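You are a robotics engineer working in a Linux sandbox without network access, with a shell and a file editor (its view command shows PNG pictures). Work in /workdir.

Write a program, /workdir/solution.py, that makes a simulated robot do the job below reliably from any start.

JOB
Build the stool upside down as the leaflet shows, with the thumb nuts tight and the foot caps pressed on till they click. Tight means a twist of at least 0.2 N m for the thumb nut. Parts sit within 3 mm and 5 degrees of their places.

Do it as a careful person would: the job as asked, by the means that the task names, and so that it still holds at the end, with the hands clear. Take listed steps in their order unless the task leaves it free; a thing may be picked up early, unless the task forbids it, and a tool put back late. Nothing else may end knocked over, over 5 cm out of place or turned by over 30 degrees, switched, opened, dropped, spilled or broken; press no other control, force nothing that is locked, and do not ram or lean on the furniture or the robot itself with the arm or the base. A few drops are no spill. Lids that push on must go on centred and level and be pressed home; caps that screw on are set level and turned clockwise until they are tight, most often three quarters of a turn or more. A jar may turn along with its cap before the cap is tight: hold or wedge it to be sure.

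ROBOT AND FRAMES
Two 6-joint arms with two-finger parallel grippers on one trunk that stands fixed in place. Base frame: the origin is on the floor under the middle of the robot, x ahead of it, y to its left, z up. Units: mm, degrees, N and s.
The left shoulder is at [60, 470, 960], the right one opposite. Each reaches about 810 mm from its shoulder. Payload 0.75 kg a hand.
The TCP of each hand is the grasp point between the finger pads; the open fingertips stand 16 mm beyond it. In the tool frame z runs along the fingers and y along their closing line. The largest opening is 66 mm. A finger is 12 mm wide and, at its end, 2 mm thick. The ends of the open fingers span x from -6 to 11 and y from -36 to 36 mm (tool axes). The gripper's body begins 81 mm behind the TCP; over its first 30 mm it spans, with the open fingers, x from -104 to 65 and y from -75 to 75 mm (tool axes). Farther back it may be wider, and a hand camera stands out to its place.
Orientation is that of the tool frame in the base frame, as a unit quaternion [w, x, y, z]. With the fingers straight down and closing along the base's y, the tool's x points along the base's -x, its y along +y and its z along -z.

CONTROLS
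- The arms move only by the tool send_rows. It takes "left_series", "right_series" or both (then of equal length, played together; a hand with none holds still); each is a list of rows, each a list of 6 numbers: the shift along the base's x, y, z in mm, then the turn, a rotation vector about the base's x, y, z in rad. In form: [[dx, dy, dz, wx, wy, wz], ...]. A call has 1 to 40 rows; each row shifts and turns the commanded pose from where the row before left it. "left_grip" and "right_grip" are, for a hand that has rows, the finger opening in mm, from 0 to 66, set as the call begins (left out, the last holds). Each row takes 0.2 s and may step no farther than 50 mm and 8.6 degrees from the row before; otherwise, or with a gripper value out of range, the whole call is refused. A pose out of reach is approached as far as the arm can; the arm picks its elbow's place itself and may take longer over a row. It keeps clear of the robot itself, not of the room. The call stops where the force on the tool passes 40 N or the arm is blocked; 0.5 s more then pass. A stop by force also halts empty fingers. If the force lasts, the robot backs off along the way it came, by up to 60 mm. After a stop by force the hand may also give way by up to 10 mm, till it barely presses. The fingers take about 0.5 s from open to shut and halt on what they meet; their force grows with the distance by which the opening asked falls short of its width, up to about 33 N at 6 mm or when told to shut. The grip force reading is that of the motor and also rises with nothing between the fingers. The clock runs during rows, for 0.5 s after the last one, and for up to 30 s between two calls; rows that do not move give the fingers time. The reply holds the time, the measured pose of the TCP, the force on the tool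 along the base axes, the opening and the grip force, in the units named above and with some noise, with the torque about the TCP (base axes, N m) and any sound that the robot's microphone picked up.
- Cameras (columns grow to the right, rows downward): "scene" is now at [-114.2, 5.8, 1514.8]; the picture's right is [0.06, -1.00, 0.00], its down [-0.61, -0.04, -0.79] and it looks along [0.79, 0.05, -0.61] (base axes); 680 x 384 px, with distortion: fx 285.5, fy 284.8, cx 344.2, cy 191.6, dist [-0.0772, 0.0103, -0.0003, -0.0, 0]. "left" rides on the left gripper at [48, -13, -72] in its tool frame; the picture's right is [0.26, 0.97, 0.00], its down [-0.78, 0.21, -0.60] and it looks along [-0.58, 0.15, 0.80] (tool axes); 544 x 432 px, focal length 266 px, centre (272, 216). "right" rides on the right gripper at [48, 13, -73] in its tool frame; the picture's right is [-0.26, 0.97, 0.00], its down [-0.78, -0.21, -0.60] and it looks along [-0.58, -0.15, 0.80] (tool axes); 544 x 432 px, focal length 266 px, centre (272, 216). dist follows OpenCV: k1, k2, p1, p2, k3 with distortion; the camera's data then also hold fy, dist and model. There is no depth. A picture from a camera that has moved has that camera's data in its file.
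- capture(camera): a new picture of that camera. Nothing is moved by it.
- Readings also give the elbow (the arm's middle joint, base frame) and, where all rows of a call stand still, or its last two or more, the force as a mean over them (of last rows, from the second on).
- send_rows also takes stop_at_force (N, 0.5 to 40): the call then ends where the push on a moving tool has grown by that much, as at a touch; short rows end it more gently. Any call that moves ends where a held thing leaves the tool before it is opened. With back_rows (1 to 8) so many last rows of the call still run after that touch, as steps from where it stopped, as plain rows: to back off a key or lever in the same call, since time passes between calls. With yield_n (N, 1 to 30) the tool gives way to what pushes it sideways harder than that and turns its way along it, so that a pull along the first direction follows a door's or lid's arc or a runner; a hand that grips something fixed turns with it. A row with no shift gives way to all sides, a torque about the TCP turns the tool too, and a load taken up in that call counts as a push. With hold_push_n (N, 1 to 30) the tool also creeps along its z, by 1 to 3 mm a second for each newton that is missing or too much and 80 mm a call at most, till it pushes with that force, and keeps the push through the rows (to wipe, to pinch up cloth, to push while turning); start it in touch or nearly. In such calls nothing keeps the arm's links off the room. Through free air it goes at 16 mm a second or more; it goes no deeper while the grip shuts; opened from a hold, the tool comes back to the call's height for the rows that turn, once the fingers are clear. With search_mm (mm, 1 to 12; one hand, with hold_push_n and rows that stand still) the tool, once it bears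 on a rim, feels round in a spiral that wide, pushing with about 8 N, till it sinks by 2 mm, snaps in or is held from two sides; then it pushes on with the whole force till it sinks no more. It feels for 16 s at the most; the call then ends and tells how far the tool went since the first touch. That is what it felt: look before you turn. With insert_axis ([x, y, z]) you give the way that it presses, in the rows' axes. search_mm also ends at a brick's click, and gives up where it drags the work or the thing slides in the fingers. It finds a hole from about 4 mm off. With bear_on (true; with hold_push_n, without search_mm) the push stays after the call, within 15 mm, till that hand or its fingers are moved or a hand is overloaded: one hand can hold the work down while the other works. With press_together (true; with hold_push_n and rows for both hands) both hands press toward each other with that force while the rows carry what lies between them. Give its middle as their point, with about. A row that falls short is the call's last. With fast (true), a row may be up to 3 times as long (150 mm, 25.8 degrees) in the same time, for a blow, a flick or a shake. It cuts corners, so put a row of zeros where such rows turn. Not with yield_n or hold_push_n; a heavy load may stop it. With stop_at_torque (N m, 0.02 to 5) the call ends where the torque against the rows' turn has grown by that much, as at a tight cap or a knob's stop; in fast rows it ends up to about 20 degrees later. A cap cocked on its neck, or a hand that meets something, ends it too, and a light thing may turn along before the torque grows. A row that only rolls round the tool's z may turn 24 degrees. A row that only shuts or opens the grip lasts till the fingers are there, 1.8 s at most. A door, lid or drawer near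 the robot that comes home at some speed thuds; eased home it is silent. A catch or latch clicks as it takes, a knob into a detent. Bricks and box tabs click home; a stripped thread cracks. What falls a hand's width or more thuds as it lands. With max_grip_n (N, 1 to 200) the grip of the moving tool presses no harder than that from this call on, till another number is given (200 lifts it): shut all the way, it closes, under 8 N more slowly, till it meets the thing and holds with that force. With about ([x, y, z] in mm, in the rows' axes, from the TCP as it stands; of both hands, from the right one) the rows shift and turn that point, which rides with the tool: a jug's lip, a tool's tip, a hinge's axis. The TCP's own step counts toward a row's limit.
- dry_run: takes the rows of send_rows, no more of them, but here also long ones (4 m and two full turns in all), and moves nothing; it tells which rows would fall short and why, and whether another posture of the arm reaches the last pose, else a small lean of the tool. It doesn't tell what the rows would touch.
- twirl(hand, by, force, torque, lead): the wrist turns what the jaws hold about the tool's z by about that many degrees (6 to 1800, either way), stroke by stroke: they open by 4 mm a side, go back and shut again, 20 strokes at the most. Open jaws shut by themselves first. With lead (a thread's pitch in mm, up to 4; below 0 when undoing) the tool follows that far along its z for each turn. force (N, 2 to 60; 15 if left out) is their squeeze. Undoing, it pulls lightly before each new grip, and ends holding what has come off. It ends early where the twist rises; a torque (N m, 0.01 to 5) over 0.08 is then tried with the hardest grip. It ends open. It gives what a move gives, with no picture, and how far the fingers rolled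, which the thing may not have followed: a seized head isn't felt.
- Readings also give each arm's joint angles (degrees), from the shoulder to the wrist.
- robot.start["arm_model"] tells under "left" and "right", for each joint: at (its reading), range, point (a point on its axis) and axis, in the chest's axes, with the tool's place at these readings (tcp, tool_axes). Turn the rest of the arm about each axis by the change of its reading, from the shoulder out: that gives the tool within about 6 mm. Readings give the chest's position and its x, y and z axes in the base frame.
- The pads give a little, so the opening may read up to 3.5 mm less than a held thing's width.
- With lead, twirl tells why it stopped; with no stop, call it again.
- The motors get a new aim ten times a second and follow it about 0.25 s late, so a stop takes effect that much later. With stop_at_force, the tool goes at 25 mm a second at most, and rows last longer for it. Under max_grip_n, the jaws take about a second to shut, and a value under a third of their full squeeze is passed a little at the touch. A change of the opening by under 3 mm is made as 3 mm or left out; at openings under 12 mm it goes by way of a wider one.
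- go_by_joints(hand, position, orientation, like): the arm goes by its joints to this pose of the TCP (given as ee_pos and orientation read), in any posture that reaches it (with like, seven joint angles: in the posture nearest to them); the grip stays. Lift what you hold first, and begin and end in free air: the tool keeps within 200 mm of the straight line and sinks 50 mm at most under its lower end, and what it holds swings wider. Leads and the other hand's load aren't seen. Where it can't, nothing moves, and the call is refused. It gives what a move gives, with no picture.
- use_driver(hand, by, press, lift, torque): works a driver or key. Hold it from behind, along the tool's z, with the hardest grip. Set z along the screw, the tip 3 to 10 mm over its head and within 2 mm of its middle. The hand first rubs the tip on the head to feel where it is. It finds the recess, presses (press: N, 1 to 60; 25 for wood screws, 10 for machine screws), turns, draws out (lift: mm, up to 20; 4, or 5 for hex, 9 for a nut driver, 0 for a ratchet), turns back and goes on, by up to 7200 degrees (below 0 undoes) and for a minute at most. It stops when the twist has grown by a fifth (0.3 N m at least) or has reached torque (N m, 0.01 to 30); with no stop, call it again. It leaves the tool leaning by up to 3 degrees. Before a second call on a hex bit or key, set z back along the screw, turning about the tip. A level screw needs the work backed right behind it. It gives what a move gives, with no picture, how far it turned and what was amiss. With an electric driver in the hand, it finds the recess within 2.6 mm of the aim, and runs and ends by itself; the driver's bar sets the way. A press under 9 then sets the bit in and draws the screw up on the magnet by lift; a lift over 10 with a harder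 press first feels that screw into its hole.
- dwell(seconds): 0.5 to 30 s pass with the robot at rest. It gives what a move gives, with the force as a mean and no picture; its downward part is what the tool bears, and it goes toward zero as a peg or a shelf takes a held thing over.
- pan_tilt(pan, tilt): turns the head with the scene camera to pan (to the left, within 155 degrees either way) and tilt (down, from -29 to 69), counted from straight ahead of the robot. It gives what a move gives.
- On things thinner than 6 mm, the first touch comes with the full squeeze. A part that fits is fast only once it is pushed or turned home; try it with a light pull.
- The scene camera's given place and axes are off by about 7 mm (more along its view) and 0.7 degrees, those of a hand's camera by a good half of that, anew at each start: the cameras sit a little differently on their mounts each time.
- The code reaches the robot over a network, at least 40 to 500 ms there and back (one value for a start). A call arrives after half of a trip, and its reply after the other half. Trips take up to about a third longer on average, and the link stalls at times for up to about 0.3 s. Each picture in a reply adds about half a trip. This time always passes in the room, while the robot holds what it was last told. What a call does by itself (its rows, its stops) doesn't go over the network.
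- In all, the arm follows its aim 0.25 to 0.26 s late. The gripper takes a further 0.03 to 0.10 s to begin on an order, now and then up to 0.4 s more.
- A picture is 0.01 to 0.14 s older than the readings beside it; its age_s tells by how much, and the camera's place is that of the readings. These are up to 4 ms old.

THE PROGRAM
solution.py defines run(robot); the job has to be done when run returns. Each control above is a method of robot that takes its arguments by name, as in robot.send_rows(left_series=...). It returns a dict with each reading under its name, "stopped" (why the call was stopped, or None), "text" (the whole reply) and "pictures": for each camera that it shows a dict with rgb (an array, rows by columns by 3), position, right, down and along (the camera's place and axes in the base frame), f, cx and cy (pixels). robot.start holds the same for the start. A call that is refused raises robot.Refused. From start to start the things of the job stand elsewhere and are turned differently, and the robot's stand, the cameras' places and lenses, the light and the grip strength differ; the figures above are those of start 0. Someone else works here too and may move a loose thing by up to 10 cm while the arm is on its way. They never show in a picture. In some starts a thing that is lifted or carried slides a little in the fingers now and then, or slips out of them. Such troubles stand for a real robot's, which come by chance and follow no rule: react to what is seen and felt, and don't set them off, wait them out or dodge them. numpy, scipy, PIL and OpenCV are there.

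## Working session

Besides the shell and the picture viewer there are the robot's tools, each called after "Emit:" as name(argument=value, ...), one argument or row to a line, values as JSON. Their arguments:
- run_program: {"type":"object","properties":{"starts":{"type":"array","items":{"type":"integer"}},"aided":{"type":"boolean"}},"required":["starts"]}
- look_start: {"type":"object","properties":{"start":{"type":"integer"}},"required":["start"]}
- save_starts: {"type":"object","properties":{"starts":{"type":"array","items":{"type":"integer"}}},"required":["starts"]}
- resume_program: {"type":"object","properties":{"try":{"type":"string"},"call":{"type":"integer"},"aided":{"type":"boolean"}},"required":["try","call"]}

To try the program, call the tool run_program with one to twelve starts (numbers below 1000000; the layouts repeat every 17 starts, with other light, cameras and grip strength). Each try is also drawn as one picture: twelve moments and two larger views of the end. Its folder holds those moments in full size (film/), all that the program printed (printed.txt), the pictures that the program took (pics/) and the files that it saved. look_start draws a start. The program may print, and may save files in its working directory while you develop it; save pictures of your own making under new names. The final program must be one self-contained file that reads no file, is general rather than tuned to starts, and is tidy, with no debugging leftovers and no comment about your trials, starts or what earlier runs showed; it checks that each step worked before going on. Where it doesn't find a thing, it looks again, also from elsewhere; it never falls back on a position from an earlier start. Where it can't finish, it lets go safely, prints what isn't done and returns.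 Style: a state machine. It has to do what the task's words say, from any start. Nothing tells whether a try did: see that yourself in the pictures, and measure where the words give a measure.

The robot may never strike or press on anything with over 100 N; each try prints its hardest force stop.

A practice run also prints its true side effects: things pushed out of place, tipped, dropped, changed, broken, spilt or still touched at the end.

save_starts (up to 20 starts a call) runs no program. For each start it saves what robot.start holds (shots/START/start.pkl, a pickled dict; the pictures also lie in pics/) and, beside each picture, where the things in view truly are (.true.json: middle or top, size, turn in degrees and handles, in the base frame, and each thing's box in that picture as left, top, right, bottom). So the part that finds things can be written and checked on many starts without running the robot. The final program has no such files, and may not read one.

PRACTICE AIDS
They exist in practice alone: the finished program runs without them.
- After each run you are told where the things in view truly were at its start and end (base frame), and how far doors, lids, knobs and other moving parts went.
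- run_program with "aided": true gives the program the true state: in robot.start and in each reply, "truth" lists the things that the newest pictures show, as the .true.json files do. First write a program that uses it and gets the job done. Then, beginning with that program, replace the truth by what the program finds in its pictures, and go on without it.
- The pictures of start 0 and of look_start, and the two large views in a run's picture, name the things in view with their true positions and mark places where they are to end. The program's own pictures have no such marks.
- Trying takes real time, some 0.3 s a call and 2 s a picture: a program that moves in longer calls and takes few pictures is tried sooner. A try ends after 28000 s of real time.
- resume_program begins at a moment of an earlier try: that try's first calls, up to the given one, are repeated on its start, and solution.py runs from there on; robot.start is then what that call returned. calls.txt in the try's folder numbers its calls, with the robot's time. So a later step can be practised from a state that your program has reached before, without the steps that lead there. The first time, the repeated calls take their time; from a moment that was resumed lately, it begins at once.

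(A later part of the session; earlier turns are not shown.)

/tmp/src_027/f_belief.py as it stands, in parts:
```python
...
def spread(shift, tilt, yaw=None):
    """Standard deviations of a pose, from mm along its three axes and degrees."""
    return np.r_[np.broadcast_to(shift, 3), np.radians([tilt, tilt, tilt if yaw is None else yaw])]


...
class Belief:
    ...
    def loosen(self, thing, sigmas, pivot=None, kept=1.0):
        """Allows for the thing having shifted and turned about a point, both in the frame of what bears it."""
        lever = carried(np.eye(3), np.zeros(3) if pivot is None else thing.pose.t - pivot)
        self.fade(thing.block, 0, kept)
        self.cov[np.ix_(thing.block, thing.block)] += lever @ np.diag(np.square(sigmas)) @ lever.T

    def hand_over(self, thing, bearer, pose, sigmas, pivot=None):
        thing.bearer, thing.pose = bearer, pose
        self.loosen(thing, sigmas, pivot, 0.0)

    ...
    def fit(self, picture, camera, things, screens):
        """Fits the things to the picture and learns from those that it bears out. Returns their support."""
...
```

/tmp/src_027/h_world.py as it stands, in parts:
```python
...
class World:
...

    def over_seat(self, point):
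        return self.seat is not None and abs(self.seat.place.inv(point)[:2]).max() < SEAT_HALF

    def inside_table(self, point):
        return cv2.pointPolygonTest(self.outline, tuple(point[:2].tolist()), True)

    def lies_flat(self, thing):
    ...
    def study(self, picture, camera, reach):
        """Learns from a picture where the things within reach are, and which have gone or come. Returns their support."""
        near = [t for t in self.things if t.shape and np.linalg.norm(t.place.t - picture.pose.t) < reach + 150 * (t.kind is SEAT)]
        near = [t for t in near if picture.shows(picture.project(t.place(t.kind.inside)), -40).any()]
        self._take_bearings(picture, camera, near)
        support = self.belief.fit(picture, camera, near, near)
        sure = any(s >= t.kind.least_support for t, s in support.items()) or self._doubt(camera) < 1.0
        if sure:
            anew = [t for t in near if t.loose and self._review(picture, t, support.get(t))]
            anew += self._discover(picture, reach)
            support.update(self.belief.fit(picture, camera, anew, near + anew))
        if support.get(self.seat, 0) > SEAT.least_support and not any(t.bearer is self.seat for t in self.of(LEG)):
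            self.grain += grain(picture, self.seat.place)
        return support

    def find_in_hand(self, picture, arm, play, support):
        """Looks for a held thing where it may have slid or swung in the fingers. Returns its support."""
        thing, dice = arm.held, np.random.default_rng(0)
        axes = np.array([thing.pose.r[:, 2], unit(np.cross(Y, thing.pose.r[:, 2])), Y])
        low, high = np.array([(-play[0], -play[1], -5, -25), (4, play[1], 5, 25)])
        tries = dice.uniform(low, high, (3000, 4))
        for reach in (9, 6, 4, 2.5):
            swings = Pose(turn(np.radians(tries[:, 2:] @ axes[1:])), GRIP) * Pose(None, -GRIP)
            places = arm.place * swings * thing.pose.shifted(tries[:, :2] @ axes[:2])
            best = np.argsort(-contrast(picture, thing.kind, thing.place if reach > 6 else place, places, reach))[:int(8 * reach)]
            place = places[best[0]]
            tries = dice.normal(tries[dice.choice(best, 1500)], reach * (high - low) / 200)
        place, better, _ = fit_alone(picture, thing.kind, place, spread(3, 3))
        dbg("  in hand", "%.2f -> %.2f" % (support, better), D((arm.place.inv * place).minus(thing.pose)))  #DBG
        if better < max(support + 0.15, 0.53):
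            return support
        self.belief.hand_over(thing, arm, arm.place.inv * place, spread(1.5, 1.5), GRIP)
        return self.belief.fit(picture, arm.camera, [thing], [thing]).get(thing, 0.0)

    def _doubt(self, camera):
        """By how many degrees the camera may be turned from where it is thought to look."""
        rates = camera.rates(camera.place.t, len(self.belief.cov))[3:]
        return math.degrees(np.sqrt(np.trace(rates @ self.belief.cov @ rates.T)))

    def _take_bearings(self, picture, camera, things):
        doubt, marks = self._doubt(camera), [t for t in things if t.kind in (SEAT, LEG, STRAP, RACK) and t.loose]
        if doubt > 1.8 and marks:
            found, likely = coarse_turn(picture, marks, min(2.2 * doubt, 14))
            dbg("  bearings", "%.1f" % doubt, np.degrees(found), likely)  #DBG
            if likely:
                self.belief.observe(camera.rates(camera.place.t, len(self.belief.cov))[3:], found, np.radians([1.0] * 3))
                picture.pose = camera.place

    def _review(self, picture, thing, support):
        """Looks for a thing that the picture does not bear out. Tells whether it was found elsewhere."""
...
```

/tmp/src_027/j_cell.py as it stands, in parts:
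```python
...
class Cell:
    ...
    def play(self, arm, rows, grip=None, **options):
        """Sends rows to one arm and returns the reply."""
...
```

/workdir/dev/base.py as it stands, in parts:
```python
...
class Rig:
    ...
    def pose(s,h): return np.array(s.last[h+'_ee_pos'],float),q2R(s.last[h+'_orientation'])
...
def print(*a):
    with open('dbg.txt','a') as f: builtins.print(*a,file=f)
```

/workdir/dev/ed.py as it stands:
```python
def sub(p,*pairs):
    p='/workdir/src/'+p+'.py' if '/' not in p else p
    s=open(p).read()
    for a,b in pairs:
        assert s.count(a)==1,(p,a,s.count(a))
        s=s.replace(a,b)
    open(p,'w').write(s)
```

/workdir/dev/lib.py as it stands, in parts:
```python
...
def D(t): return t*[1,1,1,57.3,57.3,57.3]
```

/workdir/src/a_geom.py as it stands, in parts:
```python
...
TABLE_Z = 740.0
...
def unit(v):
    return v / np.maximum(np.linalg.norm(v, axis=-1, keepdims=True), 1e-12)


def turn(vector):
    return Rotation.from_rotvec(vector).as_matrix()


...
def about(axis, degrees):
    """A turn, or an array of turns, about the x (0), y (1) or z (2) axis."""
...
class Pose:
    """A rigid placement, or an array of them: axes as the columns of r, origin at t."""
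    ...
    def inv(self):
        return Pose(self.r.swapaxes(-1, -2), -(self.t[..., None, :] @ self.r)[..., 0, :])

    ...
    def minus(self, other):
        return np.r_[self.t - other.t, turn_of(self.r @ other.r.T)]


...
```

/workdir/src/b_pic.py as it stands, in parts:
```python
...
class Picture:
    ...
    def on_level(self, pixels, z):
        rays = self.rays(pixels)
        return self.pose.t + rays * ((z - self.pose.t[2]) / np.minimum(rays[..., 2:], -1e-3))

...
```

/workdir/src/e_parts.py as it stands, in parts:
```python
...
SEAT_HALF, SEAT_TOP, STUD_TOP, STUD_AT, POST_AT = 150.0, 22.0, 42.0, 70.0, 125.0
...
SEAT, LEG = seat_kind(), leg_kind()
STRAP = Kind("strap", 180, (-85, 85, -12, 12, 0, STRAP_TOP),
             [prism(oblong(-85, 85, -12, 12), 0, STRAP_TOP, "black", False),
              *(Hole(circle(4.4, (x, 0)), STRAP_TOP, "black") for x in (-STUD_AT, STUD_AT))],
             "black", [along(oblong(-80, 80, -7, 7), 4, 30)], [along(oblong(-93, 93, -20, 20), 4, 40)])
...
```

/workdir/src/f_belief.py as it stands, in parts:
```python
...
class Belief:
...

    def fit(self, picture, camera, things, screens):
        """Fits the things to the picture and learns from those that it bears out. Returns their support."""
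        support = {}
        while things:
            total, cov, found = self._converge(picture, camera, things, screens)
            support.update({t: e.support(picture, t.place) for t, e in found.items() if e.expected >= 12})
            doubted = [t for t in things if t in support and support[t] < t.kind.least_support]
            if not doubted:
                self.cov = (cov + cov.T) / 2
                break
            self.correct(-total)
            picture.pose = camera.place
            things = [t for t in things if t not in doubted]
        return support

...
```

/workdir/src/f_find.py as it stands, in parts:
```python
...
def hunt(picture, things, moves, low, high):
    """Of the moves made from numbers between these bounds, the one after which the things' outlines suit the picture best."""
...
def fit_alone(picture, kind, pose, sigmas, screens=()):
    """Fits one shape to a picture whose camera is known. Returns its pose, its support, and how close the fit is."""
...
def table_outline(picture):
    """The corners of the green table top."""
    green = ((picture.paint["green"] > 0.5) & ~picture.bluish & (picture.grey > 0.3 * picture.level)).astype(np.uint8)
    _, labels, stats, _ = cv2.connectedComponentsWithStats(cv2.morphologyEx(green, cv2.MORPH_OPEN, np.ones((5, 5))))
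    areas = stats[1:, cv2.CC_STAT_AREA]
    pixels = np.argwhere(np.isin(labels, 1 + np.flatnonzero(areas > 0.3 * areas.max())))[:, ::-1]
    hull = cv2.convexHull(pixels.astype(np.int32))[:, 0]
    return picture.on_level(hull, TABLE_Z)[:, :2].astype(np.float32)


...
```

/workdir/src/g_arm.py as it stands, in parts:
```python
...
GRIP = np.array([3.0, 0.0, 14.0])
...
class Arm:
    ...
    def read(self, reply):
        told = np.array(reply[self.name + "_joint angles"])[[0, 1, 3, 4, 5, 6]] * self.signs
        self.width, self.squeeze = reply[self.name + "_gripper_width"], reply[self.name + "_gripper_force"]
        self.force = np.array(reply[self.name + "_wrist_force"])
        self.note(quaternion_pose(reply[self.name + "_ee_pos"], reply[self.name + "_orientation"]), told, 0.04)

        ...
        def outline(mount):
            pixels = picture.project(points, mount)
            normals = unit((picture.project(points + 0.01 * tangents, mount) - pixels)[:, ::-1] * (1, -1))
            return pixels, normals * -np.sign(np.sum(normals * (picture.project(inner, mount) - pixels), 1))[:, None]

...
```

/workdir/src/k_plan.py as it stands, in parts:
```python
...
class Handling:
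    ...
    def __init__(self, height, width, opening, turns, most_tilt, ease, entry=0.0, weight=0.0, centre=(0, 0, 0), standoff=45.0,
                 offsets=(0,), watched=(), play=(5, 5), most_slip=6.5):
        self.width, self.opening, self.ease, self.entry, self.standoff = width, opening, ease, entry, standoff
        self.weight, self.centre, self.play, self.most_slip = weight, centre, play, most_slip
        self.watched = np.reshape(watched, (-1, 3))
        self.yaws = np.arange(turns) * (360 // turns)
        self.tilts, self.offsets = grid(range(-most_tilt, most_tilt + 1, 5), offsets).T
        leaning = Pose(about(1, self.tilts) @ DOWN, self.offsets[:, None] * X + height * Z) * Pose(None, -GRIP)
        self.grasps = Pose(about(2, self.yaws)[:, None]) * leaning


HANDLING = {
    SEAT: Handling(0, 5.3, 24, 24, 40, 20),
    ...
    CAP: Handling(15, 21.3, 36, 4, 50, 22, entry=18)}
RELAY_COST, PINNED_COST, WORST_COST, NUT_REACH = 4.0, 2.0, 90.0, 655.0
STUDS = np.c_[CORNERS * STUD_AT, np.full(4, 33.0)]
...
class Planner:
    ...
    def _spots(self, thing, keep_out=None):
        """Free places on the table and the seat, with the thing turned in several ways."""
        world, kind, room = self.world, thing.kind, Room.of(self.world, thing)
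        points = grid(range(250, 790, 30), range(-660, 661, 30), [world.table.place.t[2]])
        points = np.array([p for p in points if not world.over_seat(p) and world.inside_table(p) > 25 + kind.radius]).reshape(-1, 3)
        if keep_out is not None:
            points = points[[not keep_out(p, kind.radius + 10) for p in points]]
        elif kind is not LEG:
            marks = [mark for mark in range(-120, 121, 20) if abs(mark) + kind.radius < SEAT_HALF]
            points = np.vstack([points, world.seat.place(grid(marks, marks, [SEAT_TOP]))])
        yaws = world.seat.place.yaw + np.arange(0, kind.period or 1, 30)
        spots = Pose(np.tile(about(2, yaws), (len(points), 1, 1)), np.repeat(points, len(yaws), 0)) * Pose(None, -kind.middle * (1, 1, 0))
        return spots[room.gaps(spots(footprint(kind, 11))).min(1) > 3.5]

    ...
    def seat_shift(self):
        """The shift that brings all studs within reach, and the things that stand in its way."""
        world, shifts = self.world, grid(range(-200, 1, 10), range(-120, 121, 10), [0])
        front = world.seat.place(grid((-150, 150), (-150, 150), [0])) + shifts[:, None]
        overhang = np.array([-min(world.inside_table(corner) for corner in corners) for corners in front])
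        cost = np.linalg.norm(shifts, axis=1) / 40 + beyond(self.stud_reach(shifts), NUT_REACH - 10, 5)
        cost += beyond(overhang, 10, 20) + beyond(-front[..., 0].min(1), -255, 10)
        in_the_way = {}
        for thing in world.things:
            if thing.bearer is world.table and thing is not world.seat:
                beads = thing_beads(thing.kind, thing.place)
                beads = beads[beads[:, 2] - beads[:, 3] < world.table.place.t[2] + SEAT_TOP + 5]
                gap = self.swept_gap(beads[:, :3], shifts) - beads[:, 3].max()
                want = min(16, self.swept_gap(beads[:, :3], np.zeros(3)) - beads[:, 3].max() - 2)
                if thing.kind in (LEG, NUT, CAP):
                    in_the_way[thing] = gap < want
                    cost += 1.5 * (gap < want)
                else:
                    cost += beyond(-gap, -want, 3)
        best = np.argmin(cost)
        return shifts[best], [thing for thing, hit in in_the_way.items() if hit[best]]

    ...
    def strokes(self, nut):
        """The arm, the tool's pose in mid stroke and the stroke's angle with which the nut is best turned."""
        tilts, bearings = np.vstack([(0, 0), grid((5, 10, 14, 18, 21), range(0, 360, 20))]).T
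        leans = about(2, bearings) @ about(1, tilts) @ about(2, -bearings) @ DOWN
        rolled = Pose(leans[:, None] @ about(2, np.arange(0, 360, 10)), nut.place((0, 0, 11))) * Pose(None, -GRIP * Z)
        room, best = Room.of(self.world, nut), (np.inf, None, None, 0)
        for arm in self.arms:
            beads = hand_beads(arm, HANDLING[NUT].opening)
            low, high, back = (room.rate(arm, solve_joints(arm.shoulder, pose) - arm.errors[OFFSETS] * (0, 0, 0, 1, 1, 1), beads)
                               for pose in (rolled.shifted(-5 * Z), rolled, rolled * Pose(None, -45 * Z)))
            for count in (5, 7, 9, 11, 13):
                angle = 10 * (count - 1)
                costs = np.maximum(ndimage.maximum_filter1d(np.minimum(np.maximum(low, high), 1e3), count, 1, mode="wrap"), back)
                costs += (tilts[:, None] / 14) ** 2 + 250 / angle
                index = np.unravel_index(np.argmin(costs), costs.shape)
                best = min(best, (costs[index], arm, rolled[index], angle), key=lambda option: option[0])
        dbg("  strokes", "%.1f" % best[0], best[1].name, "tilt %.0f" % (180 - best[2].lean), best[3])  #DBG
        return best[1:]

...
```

```bash
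cd /workdir; cat src/a_geom.py dev/relook.py dev/lib.py; ls dev; ls runs | tr '\n' ' '
```

```text
import contextlib
import enum
import itertools
import math

import cv2
import numpy as np
from scipy import linalg, ndimage, optimize, spatial
from scipy.spatial.transform import Rotation

X, Y, Z = np.eye(3)
TABLE_Z = 740.0


class Upset(Exception):
    """Something has not gone as planned."""


# ---------------------------------------------------------------- geometry

def unit(v):
    return v / np.maximum(np.linalg.norm(v, axis=-1, keepdims=True), 1e-12)


def turn(vector):
    return Rotation.from_rotvec(vector).as_matrix()


def turn_of(matrix):
    return Rotation.from_matrix(matrix).as_rotvec()


def wrap(degrees, period=360.0):
    return (degrees + period / 2) % period - period / 2


def heading(v):
    return np.degrees(np.arctan2(v[..., 1], v[..., 0]))


def sigmoid(x):
    return 0.5 + 0.5 * np.tanh(x / 2)


def about(axis, degrees):
    """A turn, or an array of turns, about the x (0), y (1) or z (2) axis."""
    angle = np.radians(degrees)
    i, j = (axis + 1) % 3, (axis + 2) % 3
    r = np.zeros(np.shape(angle) + (3, 3))
    r[..., axis, axis] = 1
    r[..., i, i] = r[..., j, j] = np.cos(angle)
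    r[..., j, i] = np.sin(angle)
    r[..., i, j] = -r[..., j, i]
    return r


def beyond(value, limit, scale):
    """A cost that is nil up to the limit and grows with the square of the excess."""
    return np.square(np.maximum((value - limit) / scale, 0))


class Pose:
    """A rigid placement, or an array of them: axes as the columns of r, origin at t."""

    def __init__(self, r=None, t=(0, 0, 0)):
        self.r = np.eye(3) if r is None else np.array(r, float)
        self.t = np.array(t, float)

    @staticmethod
    def flat(x, y, z, yaw=0.0):
        return Pose(about(2, yaw), (x, y, z))

    def __mul__(self, other):
        return Pose(self.r @ other.r, (self.r @ other.t[..., None])[..., 0] + self.t)

    def __call__(self, points):
        points = np.asarray(points, float)
        return points @ self.r.swapaxes(-1, -2) + (self.t[..., None, :] if points.ndim > 1 else self.t)

    def __getitem__(self, index):
        return Pose(self.r[index], np.broadcast_to(self.t, self.r.shape[:-1])[index])

    @property
    def inv(self):
        return Pose(self.r.swapaxes(-1, -2), -(self.t[..., None, :] @ self.r)[..., 0, :])

    @property
    def yaw(self):
        return heading(self.r[..., 0])

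    @property
    def lean(self):
        return np.degrees(np.arccos(np.clip(self.r[..., 2, 2], -1, 1)))

    def shifted(self, shift):
        return Pose(self.r, self.t + shift)

    def nudged(self, twist):
        """Shifted and turned about its own origin, along the parent's axes."""
        return Pose(turn(twist[3:]) @ self.r, self.t + twist[:3])

    def minus(self, other):
        return np.r_[self.t - other.t, turn_of(self.r @ other.r.T)]


# ---------------------------------------------------------------- shapes

def circle(radius, centre=(0, 0), sides=32):
    a = np.arange(sides) * 2 * np.pi / sides
    return np.c_[np.cos(a), np.sin(a)] * radius * (1 + 3.3 / sides ** 2) + centre


def oblong(x0, x1, y0, y1):
    return np.array([[x0, y0], [x1, y0], [x1, y1], [x0, y1]], float)


def rounded_square(half, radius, steps=5):
    corners = []
    for k in range(4):
        a = np.radians(90 * k + np.linspace(0, 90, steps))
        centre = (half - radius) * np.sign([np.cos(a[1]), np.sin(a[1])])
        corners.append(centre + radius * np.c_[np.cos(a), np.sin(a)])
    return np.vstack(corners)


def along(outline, z, count):
    """Points spread evenly along a closed outline, at this height."""
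    closed = np.vstack([outline, outline[:1]])
    way = np.r_[0, np.cumsum(np.linalg.norm(np.diff(closed, axis=0), axis=1))]
    marks = (np.arange(count) + 0.5) * way[-1] / count
    return np.c_[np.interp(marks, way, closed[:, 0]), np.interp(marks, way, closed[:, 1]), np.full(count, z)]


def grid(*axes):
    return np.array(list(itertools.product(*axes)), float)


class Solid:
    """A convex solid made of like outlines stacked along z."""

    def __init__(self, levels, paint, creases=False):
        self.paint = paint
        v = np.array([np.c_[ring, np.full(len(ring), z)] for ring, z in levels])
        m, n, _ = v.shape
        ahead = np.roll(v, -1, axis=1)
        sides = unit(np.cross(ahead[:-1] - v[:-1], v[1:] - v[:-1])).reshape(-1, 3)
        self.normals = np.vstack([sides, -Z, Z])
        self.offsets = np.r_[np.sum(sides * v[:-1].reshape(-1, 3), 1), -v[0, 0, 2], v[-1, 0, 2]]
        face = np.arange((m - 1) * n).reshape(m - 1, n)
        below = np.vstack([np.full(n, face.size), face])
        above = np.vstack([face, np.full(n, face.size + 1)])
        self.starts = np.vstack([v.reshape(-1, 3), v[:-1].reshape(-1, 3)])
        self.ends = np.vstack([ahead.reshape(-1, 3), v[1:].reshape(-1, 3)])
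        self.left = np.r_[below.ravel(), np.roll(face, 1, axis=1).ravel()]
        self.right = np.r_[above.ravel(), face.ravel()]
        bend = np.sum(self.normals[self.left] * self.normals[self.right], 1)
        self.sharp = (bend < 0.65) & creases
        self.corners = v.reshape(-1, 3)
        self.centre = self.corners.mean(0)
        self.radius = np.linalg.norm(self.corners - self.centre, axis=1).max()

    def edges(self, eye):
        """Edges that face the eye: their numbers, and whether each is an outline."""
        facing = self.normals @ eye > self.offsets
        outline = facing[self.left] != facing[self.right]
        index = np.flatnonzero(outline | (self.sharp & facing[self.left]))
        return index, outline[index]

    def hides(self, points, eye, grow=-0.15):
        """Which of the points it hides from the eye."""
        rays = eye - points
        along = np.clip(np.sum((self.centre - points) * rays, 1) / np.sum(rays ** 2, 1), 0, 1)
        gap = np.linalg.norm(points + along[:, None] * rays - self.centre, axis=1)
        near = np.flatnonzero(gap < self.radius + abs(grow))
        room = self.offsets + grow - points[near] @ self.normals.T
        rate = rays[near] @ self.normals.T
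        cut = room / np.where(abs(rate) < 1e-9, 1e-9, rate)
        first = np.where(rate <= -1e-9, cut, 0).max(1, initial=0)
        last = np.where(rate > -1e-9, cut, 1).min(1, initial=1)
        hidden = np.zeros(len(points), bool)
        hidden[near] = first < last
        return hidden


class Hole:
    """The rim of a hole in a face that looks up, or down."""

    def __init__(self, outline, z, paint, facing=1):
        self.paint, self.facing = paint, facing
        self.starts = np.c_[outline, np.full(len(outline), z)]
        self.ends, self.centre = np.roll(self.starts, -1, axis=0), self.starts.mean(0)

    def edges(self, eye):
        count = len(self.starts) if (eye[2] - self.centre[2]) * self.facing > 0 else 0
        return np.arange(count), np.zeros(count, bool)


def turned(profile, paint, centre=(0, 0), sides=32, creases=False):
    return Solid([(circle(r, centre, sides), z) for r, z in profile], paint, creases)


def prism(outline, z0, z1, paint, creases=True):
    return Solid([(outline, z0), (outline, z1)], paint, creases)
exec(open('/workdir/dev/lib.py').read())
import copy
def setup(run,call):
    ks=sorted(int(os.path.basename(f)[:-4]) for f in glob.glob(f'/workdir/runs/{run}/states/*.pkl'))
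    k=max(k for k in ks if k<call); job=load_job(run,k); C=calls(run)
    rep=[r for c,n,kw,r in C if c<call and 'left_ee_pos' in r][-1]
    for arm in job.arms: arm.read(rep)
    name=next(kw['camera'] for c,n,kw,r in C if c==call)
    arm=next(a for a in job.arms if a.name==name)
    return job,arm,arm.develop(pic_at(run,call))
if __name__=='__main__':
  run=sys.argv[1]
  for call in map(int,sys.argv[2:]):
    for s,a in ((0.6,0.12),(2,0.4),(4,0.8)):
        job,arm,p=setup(run,call); before=arm.place; cam=arm.camera.place
        b=arm.block[LOCAL]; job.belief.cov[b,b]+=spread(s,a)**2
        near=[t for t in job.world.things if t.shape and np.linalg.norm(t.place.t-p.pose.t)<400+150*(t.kind is SEAT) and p.shows(p.project(t.place(t.kind.inside)),-40).any()]
        sup=job.belief.fit(p,arm.camera,near,near)
        print(call,s,D(arm.place.minus(before)).round(1),' '.join('%s %.2f'%(t.kind.name[:4],v) for t,v in sup.items()),'q',arm.q.round())
import glob,pickle,json,os,sys
for _f in sorted(glob.glob('/workdir/src/[a-x]_*.py')): exec(compile(open(_f).read(),_f,'exec'))
exec(open("/workdir/dev/models.py").read())
np.set_printoptions(precision=2,suppress=True,linewidth=200)
def q2R(q): return Rotation.from_quat([q[1],q[2],q[3],q[0]]).as_matrix()
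def crude_block(p):
    m=(p.paint['finger']>0.5).astype('uint8'); m=cv2.morphologyEx(m,cv2.MORPH_OPEN,np.ones((5,5)))
    n,l,st,_=cv2.connectedComponentsWithStats(m)
    p.blocked=cv2.dilate(np.isin(l,[i for i in range(1,n) if st[i,4]>9000]).astype('uint8'),np.ones((9,9)))
def draw(p,items,k=2,cam=None):
    im=cv2.resize(p.rgb.astype('uint8'),None,fx=k,fy=k,interpolation=cv2.INTER_CUBIC)
    for e,pose in items:
        uv=p.project(pose(e.points),cam); r=e.misfit(p,pose,cam)
        for u,rr in zip(uv,r):
            x,y=((u+.5)*k).astype(int)
            if 0<=x<im.shape[1] and 0<=y<im.shape[0]: im[y,x]=(0,255,255) if abs(rr)<.7 else (255,0,255)
    return im
def tile(ims,out,cols=2,rot=True):
    ims=[i[::-1,::-1] if rot else i for i in ims]
    h=max(i.shape[0] for i in ims);w=max(i.shape[1] for i in ims);rows=(len(ims)+cols-1)//cols
    W=np.zeros((h*rows,w*cols,3),'uint8')
    for j,i in enumerate(ims): W[j//cols*h:j//cols*h+i.shape[0],j%cols*w:j%cols*w+i.shape[1]]=i
    cv2.imwrite(out,W[...,::-1])
def load_views(run):
    L=pickle.load(open(run+'/log.pkl','rb')); V=[]; last=L[0][1]
    for tag,r in L:
        if 'left_ee_pos' in r: last=r; ltag=tag
        if tag=='cap':
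            for c,d in r['pictures'].items():
                if c!='scene': V.append((c,d,last,ltag))
    return L,V
def cam_fit(p,bodies,scheds=((30,12),(20,6),(10,3),(5,1.5),(3,.7),(3,.5)),sig=np.r_[15,15,15,.08,.08,.08]):
    P0=p.pose
    for reach,sc in scheds:
        E=[(Edges(p,[q for q in m if reach<12 or q.paint!='steel'],ps,reach,[b for b in bodies if b[0] is not m or b[1] is not ps]),ps) for m,ps in bodies]
        base=p.pose; w=np.concatenate([e.weight for e,_ in E])**.5
        def res(x):
            c=base.nudged(x); r=np.concatenate([e.misfit(p,ps,c) for e,ps in E])/sc
            return np.r_[w*np.sign(r)*np.sqrt(np.log1p(r*r)),c.minus(P0)/sig]
        p.pose=base.nudged(optimize.least_squares(res,np.zeros(6),x_scale=[1,1,1,.005,.005,.005],max_nfev=12).x)
    return E
def zoom(p,items,centre,half=(45,35),k=8,found=True):
    x0,y0=(np.array(centre)-half).astype(int); w,h=2*half[0],2*half[1]
    A=np.array([[1/k,0,x0+.5/k-.5],[0,1/k,y0+.5/k-.5]])
    im=cv2.warpAffine(p.rgb,A,(w*k,h*k),flags=cv2.INTER_CUBIC|cv2.WARP_INVERSE_MAP); im=np.clip(255*(np.clip(im,0,255)/255)**.8,0,255).astype('uint8')
    T=lambda u:tuple(int(round(a)) for a in (u-(x0,y0)+.5)*k-.5)
    for e,pose in items:
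        for u,m in zip(p.project(pose(e.points)),e.pixels):
            if abs(u-centre).max()<400:
                if found: cv2.circle(im,T(m),1,(255,0,255),-1)
                cv2.circle(im,T(u),1,(0,255,255),-1)
    return im
def calls(run):
    out=[]; f=open(f'/workdir/runs/{run}/calls.pkl','rb')
    while True:
        try: out.append(pickle.load(f))
        except EOFError: return out
def pics_of(run):
    return [(kw['camera'],r['pictures'][kw['camera']]) for _,n,kw,r in calls(run) if n=='capture']
def paintmap(p):
    im=np.zeros(p.rgb.shape)
    for k,c in dict(green=(0,110,0),wood=(200,60,0),gold=(255,230,0),steel=(150,150,150)).items(): im+=p.paint[k][...,None]*c
    b=p.paint['black'][...,None]; return np.clip(im*(1-b)+b*np.array([0,60,255]),0,255).astype('uint8')
def gam(p): return np.clip(255*(p.rgb/255)**.7,0,255).astype('uint8')
def track(run):
    """per call: hand, q before, q after, aim before, aim after, aim path, reply"""
    out=[]; cmd={}; q={}
    sh={n:np.array([60,470*s,960.]) for n,s in SIDES.items()}; sg={n:np.array([-s,1,1,-s,1,-s]) for n,s in SIDES.items()}
    for c,n,kw,r in calls(run):
        if n=='capture': continue
        new={h:solve_joints(sh[h],quaternion_pose(r[h+'_ee_pos'],r[h+'_orientation']),np.array(r[h+'_joint angles'])[[0,1,3,4,5,6]]*sg[h]) for h in SIDES}
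        if n=='go_by_joints': h=kw['hand']; cmd[h]=quaternion_pose(kw['position'],kw['orientation'])
        elif n=='send_rows':
            h='left' if 'left_series' in kw else 'right'
            if h in cmd and h in q:
                path=[solve_joints(sh[h],cmd[h],q[h])]
                for row in kw[h+'_series']: cmd[h]=cmd[h].nudged(np.array(row)); path.append(solve_joints(sh[h],cmd[h],path[-1]))
                out.append(dict(c=c,h=h,q0=q[h],q=new[h],path=np.array(path),r=r,kw=kw,sh=sh[h]))
        q=new
    return out
def load_job(run,call):
    import enum
    g=globals()
    class U(pickle.Unpickler):
        def persistent_load(s,i): return None if i[0]=='robot' else g[i[1]] if i[0]=='g' else g[i[1]][i[2]]
    return U(open(f'/workdir/runs/{run}/states/{call}.pkl','rb')).load()[2]
def pic_at(run,call):
    k=[c for c,n,kw,r in calls(run) if n=='capture'].index(call)
    f=[f for f in sorted(glob.glob(f'/workdir/runs/{run}/pics/*.json'),key=lambda f:int(os.path.basename(f).split('_')[0])) if not os.path.basename(f).startswith('000')][k]; d=json.load(open(f)); d['rgb']=cv2.imread(f[:-4]+'png')[...,::-1]; return d
def reply_at(run,call): return next(r for c,n,kw,r in calls(run) if c==call)
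def dbg(*a): pass
def dbg_look(*a): pass
def D(t): return t*[1,1,1,57.3,57.3,57.3]
an1.py
an2.py
an3.py
an4.py
an5.py
an6.py
an7.py
an8.py
ba1.py
ba2.py
ba3.pkl
ba3.py
ba3b.pkl
ba4.py
base.py
base2.py
build.py
crop.py
drift.py
e1.py
e2.py
e3.py
e4.py
ed.py
f1.py
f2.py
f3.py
f4.py
feel.py
fing.pkl
fing2.pkl
h1.py
harness.py
kin.py
lg.sh
lib.py
mktruth.py
mktruth2.py
models.py
mont.py
n1.py
n2.py
n3.py
n4.py
n5.py
ov.py
p_caps.py
plot.py
relook.py
st.sh
strokes.py
t1.py
t2.py
t3.py
t4.py
t5.py
t6.py
t7.py
t8.py
t9.py
top.py
topview.py
truth.pkl
tw.py
x1.py
x2.py
x3.py
x4.py
x5.py
x6.py
x7.py
x8.py
xlib.py
002_start1 003_start1 004_start0 004_start1 004_start2 004_start3 004_start4 004_start5 004_start6 004_start7 004_start8 005_start10 005_start11 005_start12 005_start13 005_start14 005_start15 005_start16 005_start9 006_start1 007_start3 007_start5 007_start6 007_start9 008_start3 009_start3 010_start3 011_start3 012_start3 013_start3 014_start3 015_start3 016_start3 017_start3 018_start3 019_start0 020_start0 021_start0 022_start3 023_start102 023_start103 023_start104 023_start107 023_start110 023_start112 023_start115 023_start118 024_start3 024_start7 025_start0 025_start1 025_start2 025_start3 025_start5 025_start9 026_start5 027_start1 027_start10 027_start2 027_start4 027_start5 027_start6 027_start7 027_start8 
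```

```bash
cd /workdir; cat src/g_arm.py; cat dev/harness.py dev/build.py
```

```text
# ---------------------------------------------------------------- an arm with its hand and camera

GRIP = np.array([3.0, 0.0, 14.0])
FINGER_EDGES = [((8.13, 2.34, 16), (17.41, 22.43, -30), 0.5, 16), ((8, 0, 16.3), (-1, 0, 16.3), 0.85, 6),
                ((-1.79, 0, 16), (-25.75, 6.71, -50), 0.95, 20)]
FINGER_HULLS = [np.array([(8.2, 0, 16.3), (-1.9, 0, 16.3), (8.2, 2.3, 16.3), (-1.9, 2.3, 16.3), (-30, 7.9, -62), (-19, 34, -62),
                          (17.4, 22.4, -30), (21, 3.8, -21), (20, 8, -62), (20, 34, -62)]),
                np.array([(x, y, z) for x, z in ((20, -38), (26, -41), (30, -46), (32, -52), (29, -66), (0, -66)) for y in (7, 25)])]
OFFSETS, BASE, FLEX, WRIST, LOCAL = slice(0, 6), slice(6, 12), slice(12, 18), slice(18, 24), slice(24, 30)
LOCAL_SPREAD = spread(0.6, 0.12)
USUAL_LOADS = np.array([0, 6.5, 3.4, 0, 0.15, 0])
STIFFNESS = np.array([1.7, 3.0, 4.5, 1.0, 1.5, 0.5])
MOST_LAG = 6.3
SHIFT_GRID = np.array(list(itertools.product(range(-4, 5), repeat=3)))


def quaternion_pose(position, q):
    return Pose(Rotation.from_quat([q[1], q[2], q[3], q[0]]).as_matrix(), position)


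class Arm:
    """Knows where the hand truly is from the readings, and makes up for the friction of the joints."""

    def __init__(self, name, start, belief):
        self.name, self.side, self.belief = name, SIDES[name], belief
        self.shoulder = np.array([60.0, 470.0 * self.side, 960.0])
        self.signs = np.array([-self.side, 1, 1, -self.side, 1, -self.side])
        self.errors = np.zeros(30)
        belief.add(self, np.r_[1.8, 1.2, 1.2, 4, 3, 5, spread(2.5, 0.2, 0.01), 0, 0.15, 0.3, 1.5, 1.5, 0, spread(0.8, 0.2), LOCAL_SPREAD])
        self.q = None
        self.read(start)
        self.aim = self.q.copy()
        self.bias, self.ripple = np.zeros((2, 6))
        self.load, self.load_at, self.strength = 0.0, GRIP, 10.3
        picture = Picture(start["pictures"][name])
        self.cast = picture.cast
        self.given_mount = quaternion_pose(start[name + "_ee_pos"], start[name + "_orientation"]).inv * picture.given
        self.camera = Thing(self.given_mount, self)
        belief.add(self.camera, np.zeros(6))
        self.held, self.parked, self.sliding = None, False, False

    # readings

    def read(self, reply):
        told = np.array(reply[self.name + "_joint angles"])[[0, 1, 3, 4, 5, 6]] * self.signs
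        self.width, self.squeeze = reply[self.name + "_gripper_width"], reply[self.name + "_gripper_force"]
        self.force = np.array(reply[self.name + "_wrist_force"])
        self.note(quaternion_pose(reply[self.name + "_ee_pos"], reply[self.name + "_orientation"]), told, 0.04)

    def note(self, tool, told, sigma):
        """Takes the joint angles from a reading of the tool's pose and a coarser one of their own."""
        links = Links(self.shoulder, told)
        scale = 1 / spread(0.06, 0.035)
        rows = np.vstack([links.rates(links.tool.t) * scale[:, None], np.eye(6) / sigma])
        q = told + np.linalg.lstsq(rows, np.r_[tool.minus(links.tool) * scale, np.zeros(6)], rcond=None)[0]
        if self.q is not None:
            kept = math.exp(-np.linalg.norm((q - self.q) * (1, 1, 0.7, 0.5, 0.5, 0.3)) / 20)
            self.belief.fade(self.block[LOCAL], LOCAL_SPREAD, kept)
            self.errors[LOCAL] *= kept
        self.q = q
        self.correct(0)

    # the true pose

    def correct(self, change):
        if np.any(change) or np.isscalar(change):
            self.errors += change
            self.place = self.true_pose(self.q)

    def true_links(self, q):
        loads = Links(self.shoulder, q).loads() - USUAL_LOADS
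        return Links(self.shoulder, q + self.errors[OFFSETS] + self.errors[FLEX] * loads), loads

    def true_pose(self, q):
        base = Pose(None, self.shoulder).nudged(self.errors[BASE]) * Pose(None, -self.shoulder)
        return (base * self.true_links(q)[0].tool * Pose().nudged(self.errors[WRIST])).nudged(self.errors[LOCAL])

    def rates(self, point, size):
        links, loads = self.true_links(self.q)
        joints, lever = links.rates(point), point - self.place.t
        rates = np.zeros((6, size))
        rates[:, self.block] = np.c_[joints, carried(np.eye(3), point - self.shoulder), joints * loads,
                                     carried(self.place.r, lever), carried(np.eye(3), lever)]
        return rates

    def joints_for(self, tool, near):
        """The readings at which the tool truly has this pose."""
        offsets, goal = self.errors[OFFSETS], tool
        for _ in range(3):
            near = solve_joints(self.shoulder, goal, None if near is None else near + offsets) - offsets
            if past_ends(near, 0):
                raise Upset("out of reach")
            goal = goal.nudged(tool.minus(self.true_pose(near)))
        return near

    # the camera

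    def finger_points(self):
        points, tangents = [], []
        for side, (a, b, share, count) in itertools.product((1, -1), FINGER_EDGES):
            a, b = ((np.array(p) + (0, self.width / 2, 0)) * (1, side, 1) for p in (a, b))
            points.append(a + (b - a) * np.linspace(0.06, share, count)[:, None])
            tangents.append(np.tile(unit(b - a), (count, 1)))
        return np.vstack(points), np.vstack(tangents)

    def find_mount(self, picture):
        """Finds where the camera sits on the hand from the outline of the fingers. Returns how well that fits."""
        points, tangents = self.finger_points()
        inner = np.c_[np.full(len(points), 5.0), np.sign(points[:, 1]) * (self.width / 2 + 4), np.minimum(points[:, 2], 10) - 3]

        def outline(mount):
            pixels = picture.project(points, mount)
            normals = unit((picture.project(points + 0.01 * tangents, mount) - pixels)[:, ::-1] * (1, -1))
            return pixels, normals * -np.sign(np.sum(normals * (picture.project(inner, mount) - pixels), 1))[:, None]

        pixels, normals = outline(self.given_mount)
        shown = picture.shows(pixels, 10)
        shifts = np.array(list(itertools.product(np.arange(-14.0, 15), repeat=3)))
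        tried = picture.project(points[shown] - shifts[:, None], self.given_mount)
        dark = picture.shade("dark", 1.5)
        contrast = read_at(dark, tried - 2 * normals[shown]) - read_at(dark, tried + 2 * normals[shown])
        error = np.r_[shifts[np.argmax(np.clip(contrast, 0, 0.5).sum(1) - 0.01 * np.sum(shifts ** 2, 1))], 0, 0, 0]
        for reach in (7, 4, 2.5):
            pixels, normals = outline(self.given_mount.nudged(error))
            shift, weight = picture.seek(pixels, normals, np.ones(len(pixels), bool), "dark", reach)
            pixels = pixels + normals * shift[:, None]

            def misfit(e):
                off = np.sum((picture.project(points, self.given_mount.nudged(e)) - pixels) * normals, 1)
                return np.r_[off * np.sqrt(weight) * 8 / reach, e / spread(6.0, 0.3)]

            error = optimize.least_squares(misfit, error, loss="soft_l1", x_scale=spread(1.0, 0.3)).x
        self.camera.pose = self.given_mount.nudged(error)
        return np.mean((abs(shift) < 1) & (weight > 0.2))

    def develop(self, data):
        """A picture from the hand's camera, placed where it truly was taken and with the fingers masked."""
        picture = Picture(data, self.cast)
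        self.cast = picture.cast
        self.note(picture.given * self.given_mount.inv, self.q, 1.0)
        self.mask_fingers(picture, self.width)
        return picture

    def mask_fingers(self, picture, width):
        picture.pose = self.camera.place
        for hull, side in itertools.product(FINGER_HULLS, (1, -1)):
            picture.cover(picture.blocked, self.place((hull + (0, width / 2, 0)) * (1, side, 1)))

    # friction and strength

    def burden(self, q):
        links = Links(self.shoulder, q)
        return links.burden(self.load, links.tool(self.load_at))

    def pinned(self, q):
        """Whether the shoulder can only hold and lower its load in this posture, not raise it."""
        return (self.burden(q) > self.strength) & (not self.sliding)

    def within_strength(self, path):
        """The path with the elbow doing the lifting wherever the shoulder cannot."""
        made = [self.q]
        for q in path:
            made.append(with_shoulder_at(self.shoulder, q, made[-1][1]) if q[1] < made[-1][1] and self.pinned(made[-1]) else q)
        return made[1:]

    def band(self, q):
        """For each joint, where it comes to rest relative to its aim: the middle and half the width."""
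        links = Links(self.shoulder, q)
        own = links.loads()[1]
        extra = links.moments(links.tool(self.load_at)) * self.load
        middle = np.array([0, 0.55 + 0.13 * own, 0.3, 0, 0, 0]) + extra / STIFFNESS + self.bias
        return middle, np.array([0.17, 0.3 + 0.125 * own, 0.4, 0.12, 0.2, 0.15]) + abs(extra) * (0, 0.125, 0.07, 0.1, 0.1, 0)

    def strain(self):
        """Where each joint stands relative to the middle of its band, and the band's half width."""
        middle, slack = self.band(self.q)
        return self.q - self.aim - middle - self.ripple, slack

    def at_rest(self, rest, slack):
        """The nearest place in its band at which each joint can stand."""
        return np.clip(rest, -slack, slack + (0, 9 * self.pinned(self.q), 0, 0, 0, 0))

    def pent_up(self, point):
        """How far this point would move if nothing held it."""
        rest, slack = self.strain()
        return Links(self.shoulder, self.q).rates(point)[:3] @ (self.at_rest(rest, slack) - rest)

    def aims_along(self, path):
        """Aims that take the joints through these angles."""
        rest, slack = self.strain()
        aims, before, push = [], self.q, -np.clip(rest / slack, -1, 1) * (abs(rest) < 1.5 * slack)
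        if self.pinned(self.q):
            push[1] = min(push[1], 0)
        for q in path:
            moved = abs(q - before) > 0.3 * np.minimum(slack, 0.5)
            push = np.where(moved, np.sign(q - before), push)
            before = np.where(moved, q, before)
            middle, slack = self.band(q)
            aims.append(q - middle + push * slack)
        return aims

    def shift_for(self, point, wanted, scale):
        """The plain shift of the command that comes nearest to the wanted move of a point, and the move it gives."""
        links = Links(self.shoulder, self.q)
        rates, to_joints = links.rates(point), np.linalg.inv(links.rates(links.tool.t))[:, :3]
        rest, slack = self.strain()
        rest, best = self.at_rest(rest, slack), wanted[:3]
        for step in (1.6, 0.5, 0.15):
            shifts = best + step * SHIFT_GRID
            turns = shifts @ to_joints.T
            moves = (self.at_rest(rest - turns, slack) - rest + turns) @ rates.T
            wound_up = beyond(self.q[1] - self.aim[1] - turns[:, 1], MOST_LAG, 0.1)
            k = np.argmin(np.sum(((moves - wanted) / scale) ** 2, 1) + 0.01 * np.sum(shifts ** 2, 1) + wound_up)
            best = shifts[k]
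        return best, moves[k]

    def learn(self, before, rate):
        """After a move through free air, a joint that was just moving stands at the edge of its band."""
        rest, slack = self.strain()
        moving = abs(self.q - before) > 0.25 * np.minimum(slack, 0.6)
        miss = rest - np.where(moving, -np.sign(self.q - before) * slack, self.at_rest(rest, slack))
        lasting = rate * np.clip(miss, -0.8, 0.8)
        self.bias += lasting
        self.ripple += miss - lasting

    def rows(self, aims):
        """The rows that lead the command through these aims, cut up where a step is too long."""
        rows = []
        for aim in aims:
            for count in itertools.count(1):
                poses = [Links(self.shoulder, self.aim + (aim - self.aim) * k / count).tool for k in range(count + 1)]
                steps = np.array([b.minus(a) for a, b in zip(poses, poses[1:])])
                if np.all(np.linalg.norm(steps[:, :3], axis=1) < 49) and np.all(np.linalg.norm(steps[:, 3:], axis=1) < 0.148):
                    break
            rows += steps.tolist()
            self.aim = aim
        return rows

# ---- development harness (not part of the final program)
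import pickle, builtins, time, sys, types, os, traceback
np.set_printoptions(precision=2,suppress=True,linewidth=250)
RESUME=None; STOP_AT=None
class _S: calls=0; pics=0; now=0.; truth=[]; looks=0; cpu=0.
def dbg(*a):
    with open('dbg.txt','a') as f: builtins.print('%4d %6.1f'%(_S.calls,_S.now),*a,file=f)
def extra(r): return [l for l in r['text'].split('\n') if l and not l.startswith(('left_','right_','time','chest','head','stops so far')) and 'joints allow a turn' not in l]
def dbg_look(cell,p,near,support):
    os.makedirs('looks',exist_ok=True)
    k=2; im=cv2.resize(np.clip(255*(p.rgb/255)**.75,0,255).astype('uint8'),None,fx=k,fy=k,interpolation=cv2.INTER_CUBIC)
    for t in cell.world.things:
        if not t.shape: continue
        pts=[]
        for part in t.shape:
            pts.append(Edges._sample(part,t.place.inv(p.pose.t),p.f/5.)[2])
        W=t.place(np.vstack(pts)); W=W[p.pose.inv(W)[:,2]>15]
        if not len(W): continue
        u=p.project(W); u=((u[p.shows(u)]+.5)*k).astype(int); s=support.get(t)
        im[u[:,1],u[:,0]]=(255,255,255) if s is None else (0,255,255) if s>.45 else (255,0,255)
    cv2.putText(im,str(_S.calls),(5,25),0,.8,(255,255,0),2)
    cv2.imwrite('looks/%04d.jpg'%_S.calls,im[...,::-1],[cv2.IMWRITE_JPEG_QUALITY,88])
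class Tap:
    def __init__(s,robot):
        s._r=robot; s.start=robot.start; s.Refused=robot.Refused; pickle.dump(robot.start,open('start.pkl','wb'))
    def __getattr__(s,name):
        if name.startswith('_'): raise AttributeError(name)
        f=getattr(s._r,name)
        def call(**kw):
            try: r=f(**kw)
            except s.Refused as e: _S.calls+=1; dbg('    >> REFUSED',name,e); raise
            _S.calls+=1; _S.now=r.get('time',_S.now)
            if r.get('truth'): _S.truth=r['truth']
            keep={k:v for k,v in r.items() if k!='pictures'}
            if name=='capture': keep['pictures']={c:{k:(cv2.imencode('.png',v)[1] if k=='rgb' and KEEP_PICS else None if k=='rgb' else v) for k,v in d.items()} for c,d in r['pictures'].items()}
            with open('calls.pkl','ab') as fh: pickle.dump((_S.calls,name,kw,keep),fh)
            if name not in('capture','dry_run') and extra(r): dbg('    >>',name,extra(r))
            return r
        return call
KEEP_PICS=False
class _P(pickle.Pickler):
    def persistent_id(s,o):
        if isinstance(o,Tap): return ('robot',)
        if isinstance(o,type) and globals().get(o.__name__) is o and not o.__module__.startswith(('scipy','numpy')): return ('g',o.__name__)
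        if isinstance(o,enum.Enum): return ('e',type(o).__name__,o.name)
        if isinstance(o,Kind): return ('g',next(k for k,v in globals().items() if v is o))
def save_state(obj,tag=''):
    os.makedirs('states',exist_ok=True)
    with open('states/%d.pkl'%_S.calls,'wb') as f: _P(f).dump((_S.calls,_S.now,obj))
    dbg('===',tag,'cpu %.0f'%time.process_time(),time.strftime('%H:%M:%S'))
    if STOP_AT and STOP_AT(obj): obj.state=State.GIVE_UP; obj.give_up=lambda:State.GIVE_UP
def load_state(path,robot):
    class U(pickle.Unpickler):
        def persistent_load(s,i): return robot if i[0]=='robot' else globals()[i[1]] if i[0]=='g' else globals()[i[1]][i[2]]
    _S.calls,_S.now,obj=U(open(path,'rb')).load(); return obj
def resume(robot):
    job=load_state(RESUME,robot)
    if 'PATCH' in globals(): PATCH(job)
    job.run()
def D(t): return t*[1,1,1,57.3,57.3,57.3]
"""python3 dev/build.py final | dev [script.py] : writes solution.py"""
import sys,glob,re
src=''.join(open(f).read() for f in sorted(glob.glob('/workdir/src/[a-z]_*.py')))
if sys.argv[1]=='final':
    src=''.join(l for l in src.splitlines(True) if not l.rstrip().endswith('#DBG'))
else:
    src+=open('/workdir/dev/harness.py').read()
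    for f in sys.argv[2:]: src+='\n'+(open(f).read() if f.endswith('.py') else f)
open('/workdir/solution.py','w').write(src); compile(src,'solution.py','exec'); print(len(src.splitlines()),'lines')
```

```bash
cd /workdir; cat > /tmp/e1.py <<'EOF'
exec(open('/workdir/dev/ed.py').read())
s=open('/workdir/src/h_world.py').read()
a=s.index('    def find_in_hand'); b=s.index('    def _doubt')
s=s[:a]+'''    def find_in_hand(self, picture, arm, play, support):
        """Looks for a held thing where it may have slid or swung in the fingers. Returns its support."""
        thing, grip = arm.held, arm.place * Pose(None, GRIP)
        axes = np.array([unit(grip.r[2] * (1, 0, 1)), unit(np.cross(Y, grip.r[2])), Y])

        def moves(tries):
            return grip * Pose(turn(np.radians(tries[:, 2:] @ axes[1:]))) * Pose(None, tries[:, :2] @ axes[:2]) * grip.inv

        swing = 25 if thing.kind in (LEG, STRAP) else 12
        place = hunt(picture, [thing], moves, (-play[0], -play[1], -4, -swing), (2, play[1], 4, swing)) * thing.place
        place, better, _ = fit_alone(picture, thing.kind, place, spread(3, 3) if thing.kind in (LEG, STRAP) else spread(0.5, 3))
        dbg("  in hand", "%.2f -> %.2f" % (support, better), D((arm.place.inv * place).minus(thing.pose)))  #DBG
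        if better < max(support + 0.15, 0.53):
            return support
        self.belief.hand_over(thing, arm, arm.place.inv * place, spread((1, 0.3, 1), 1.5), GRIP)
        return self.belief.fit(picture, arm.camera, [thing], [thing]).get(thing, 0.0)

    def stool_support(self, support):
        return max((s for t, s in support.items() if t is self.seat or t.bearer is self.seat and not t.loose), default=0.0)

    def _find_stool(self, picture, camera, parts, near):
        """Looks for the stool where it may have been dragged to. Returns the support of the things if it is found."""
        seat, before, middle = self.seat, self.seat.pose, Pose(None, self.seat.place.t)
        move = hunt(picture, parts, lambda tries: middle * Pose(about(2, tries[:, 2]), tries * (1, 1, 0)) * middle.inv, (-22, -22, -6), (22, 22, 6))
        seat.pose = self.table.place.inv * move * seat.place
        self.belief.loosen(seat, spread((1.5, 1.5, 0), 0, 0.7))
        support = self.belief.fit(picture, camera, parts, near, 0.52)
        dbg("  stool", D(seat.pose.minus(before)), " ".join("%s %.2f" % (t.kind.name[:4], s) for t, s in support.items()))  #DBG
        if self.stool_support(support) < 0.52:
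            seat.pose = before
            return {}
        return {**support, **self.belief.fit(picture, camera, [t for t in near if t not in parts], near)}

'''+s[b:]
open('/workdir/src/h_world.py','w').write(s)
sub('h_world',('''        support = self.belief.fit(picture, camera, near, near)
        sure =''','''        support = self.belief.fit(picture, camera, near, near)
        parts = [t for t in support if t is self.seat or t.bearer is self.seat and not t.loose]
        if len(parts) > 1 and self.stool_support(support) < 0.45 and self._doubt(camera) < 1.0:
            support.update(self._find_stool(picture, camera, parts, near))
        sure ='''),
('''    def inside_table(self, point):
        return cv2.pointPolygonTest(self.outline, tuple(point[:2].tolist()), True)
''','''    def inside_table(self, points):
        """How far these points lie within the table's edge."""
        return -np.max(points[..., :2] @ self.outline[:, :2].T + self.outline[:, 2], -1)
'''))
sub('f_find',('''    """The corners of the green table top."""''','''    """The lines that bound the green table top, each as its outward normal and offset."""'''),
('''    return picture.on_level(hull, TABLE_Z)[:, :2].astype(np.float32)''','''    return spatial.ConvexHull(picture.on_level(hull, TABLE_Z)[:, :2]).equations'''))
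sub('f_belief',('''    def fit(self, picture, camera, things, screens):''','''    def fit(self, picture, camera, things, screens, least=0.0):'''),
('''support[t] < t.kind.least_support]''','''support[t] < max(t.kind.least_support, least)]'''))
sub('k_plan',('''        points = np.array([p for p in points if not world.over_seat(p) and world.inside_table(p) > 25 + kind.radius]).reshape(-1, 3)
''','''        points = points[~world.over_seat(points) & (world.inside_table(points) > 25 + kind.radius)]
'''),
('''        overhang = np.array([-min(world.inside_table(corner) for corner in corners) for corners in front])
''','''        overhang = -world.inside_table(front).min(1)
'''),
('''HANDLING = {''','''HANDLING = {'''),
('''play=(5, 5), most_slip=6.5''','''play=(7, 2), most_slip=6.5'''),
('4.0, 2.0, 90.0, 655.0','4.0, 2.0, 90.0, 642.0'),
('''                costs += (tilts[:, None] / 14) ** 2 + 250 / angle
''','''                costs += (tilts[:, None] / 14) ** 2 + (rolled.r[..., 2, 1] / 0.08) ** 2 + 250 / angle
'''))
sub('h_world',('''    def over_seat(self, point):
        return self.seat is not None and abs(self.seat.place.inv(point)[:2]).max() < SEAT_HALF
''','''    def over_seat(self, points):
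        return self.seat is not None and abs(self.seat.place.inv(points)[..., :2]).max(-1) < SEAT_HALF
'''))
EOF
python3 /tmp/e1.py; cat dev/ed.py; grep -n "outline" src/[g-l]*.py dev/t9.py dev/lib.py | grep -v "def outline\|outline(self\|outline(mount" | head; 
cat > /tmp/t1.py <<'EOF'
exec(open('/workdir/dev/relook.py').read().split("if __name__")[0])
def dbg(*a): print('   ',*a)
run=sys.argv[1]
os.system(f"grep -n 'in hand' /workdir/runs/{run}/dbg.txt | cut -c1-120 | head -40")
EOF
for r in 1 2 4 5 7; do echo $r; grep 'in hand' runs/027_start$r/dbg.txt | awk '{ if ($7+0 > $5+0.15 && $7+0>0.53) print }' | cut -c1-110 | head -12; done
```

```text
def sub(p,*pairs):
    p='/workdir/src/'+p+'.py' if '/' not in p else p
    s=open(p).read()
    for a,b in pairs:
        assert s.count(a)==1,(p,a,s.count(a))
        s=s.replace(a,b)
    open(p,'w').write(s)
src/g_arm.py:109:        """Finds where the camera sits on the hand from the outline of the fingers. Returns how well that fits."""
src/h_world.py:21:        self.things, self.outline, self.grain = [], None, 0.0
src/h_world.py:52:        return -np.max(points[..., :2] @ self.outline[:, :2].T + self.outline[:, 2], -1)
src/h_world.py:243:        """Takes the table's outline and the leaflet's place from a picture of the whole table."""
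src/h_world.py:244:        self.outline = table_outline(picture)
1
 164  227.7   in hand 0.15 -> 0.54 [-7.64 -4.79 -5.05  1.96 -4.14  0.85]
 167  230.3   in hand 0.30 -> 0.54 [ 4.07  6.15  3.51 -2.7   2.31 -0.95]
 332  436.0   in hand 0.46 -> 0.77 [-0.48 -0.12  4.64 -0.29  6.68  0.03]
 460  589.3   in hand 0.53 -> 0.78 [ 1.97  0.65 -3.59 -0.05 -1.29  0.13]
 720  986.6   in hand 0.31 -> 0.59 [-0.47 -2.76  5.4   6.38  4.83  3.74]
 751 1048.7   in hand 0.46 -> 0.64 [-2.37  1.8   1.42 -6.52 -7.62 -1.03]
 760 1058.0   in hand 0.51 -> 0.67 [-3.1  -0.43  2.29  2.56 -6.2   0.78]
2
  56   77.6   in hand 0.23 -> 0.55 [-0.69 -1.31  5.81  0.01 20.91  0.72]
 212  343.5   in hand 0.28 -> 0.58 [13.    0.77 -2.5  -0.07  4.33  0.25]
 270  435.6   in hand 0.37 -> 0.64 [-24.96   1.68  40.31  -0.03  -2.84  -1.39]
 327  524.7   in hand 0.13 -> 0.68 [41.96 -1.71 43.48  0.24 25.91  0.8 ]
 444  697.5   in hand 0.52 -> 0.69 [ 0.3   0.18  0.18 -4.05  9.67  0.1 ]
 725 1121.6   in hand 0.42 -> 0.67 [-1.61 -2.11  5.2   4.42  0.49  1.72]
4
5
7
```

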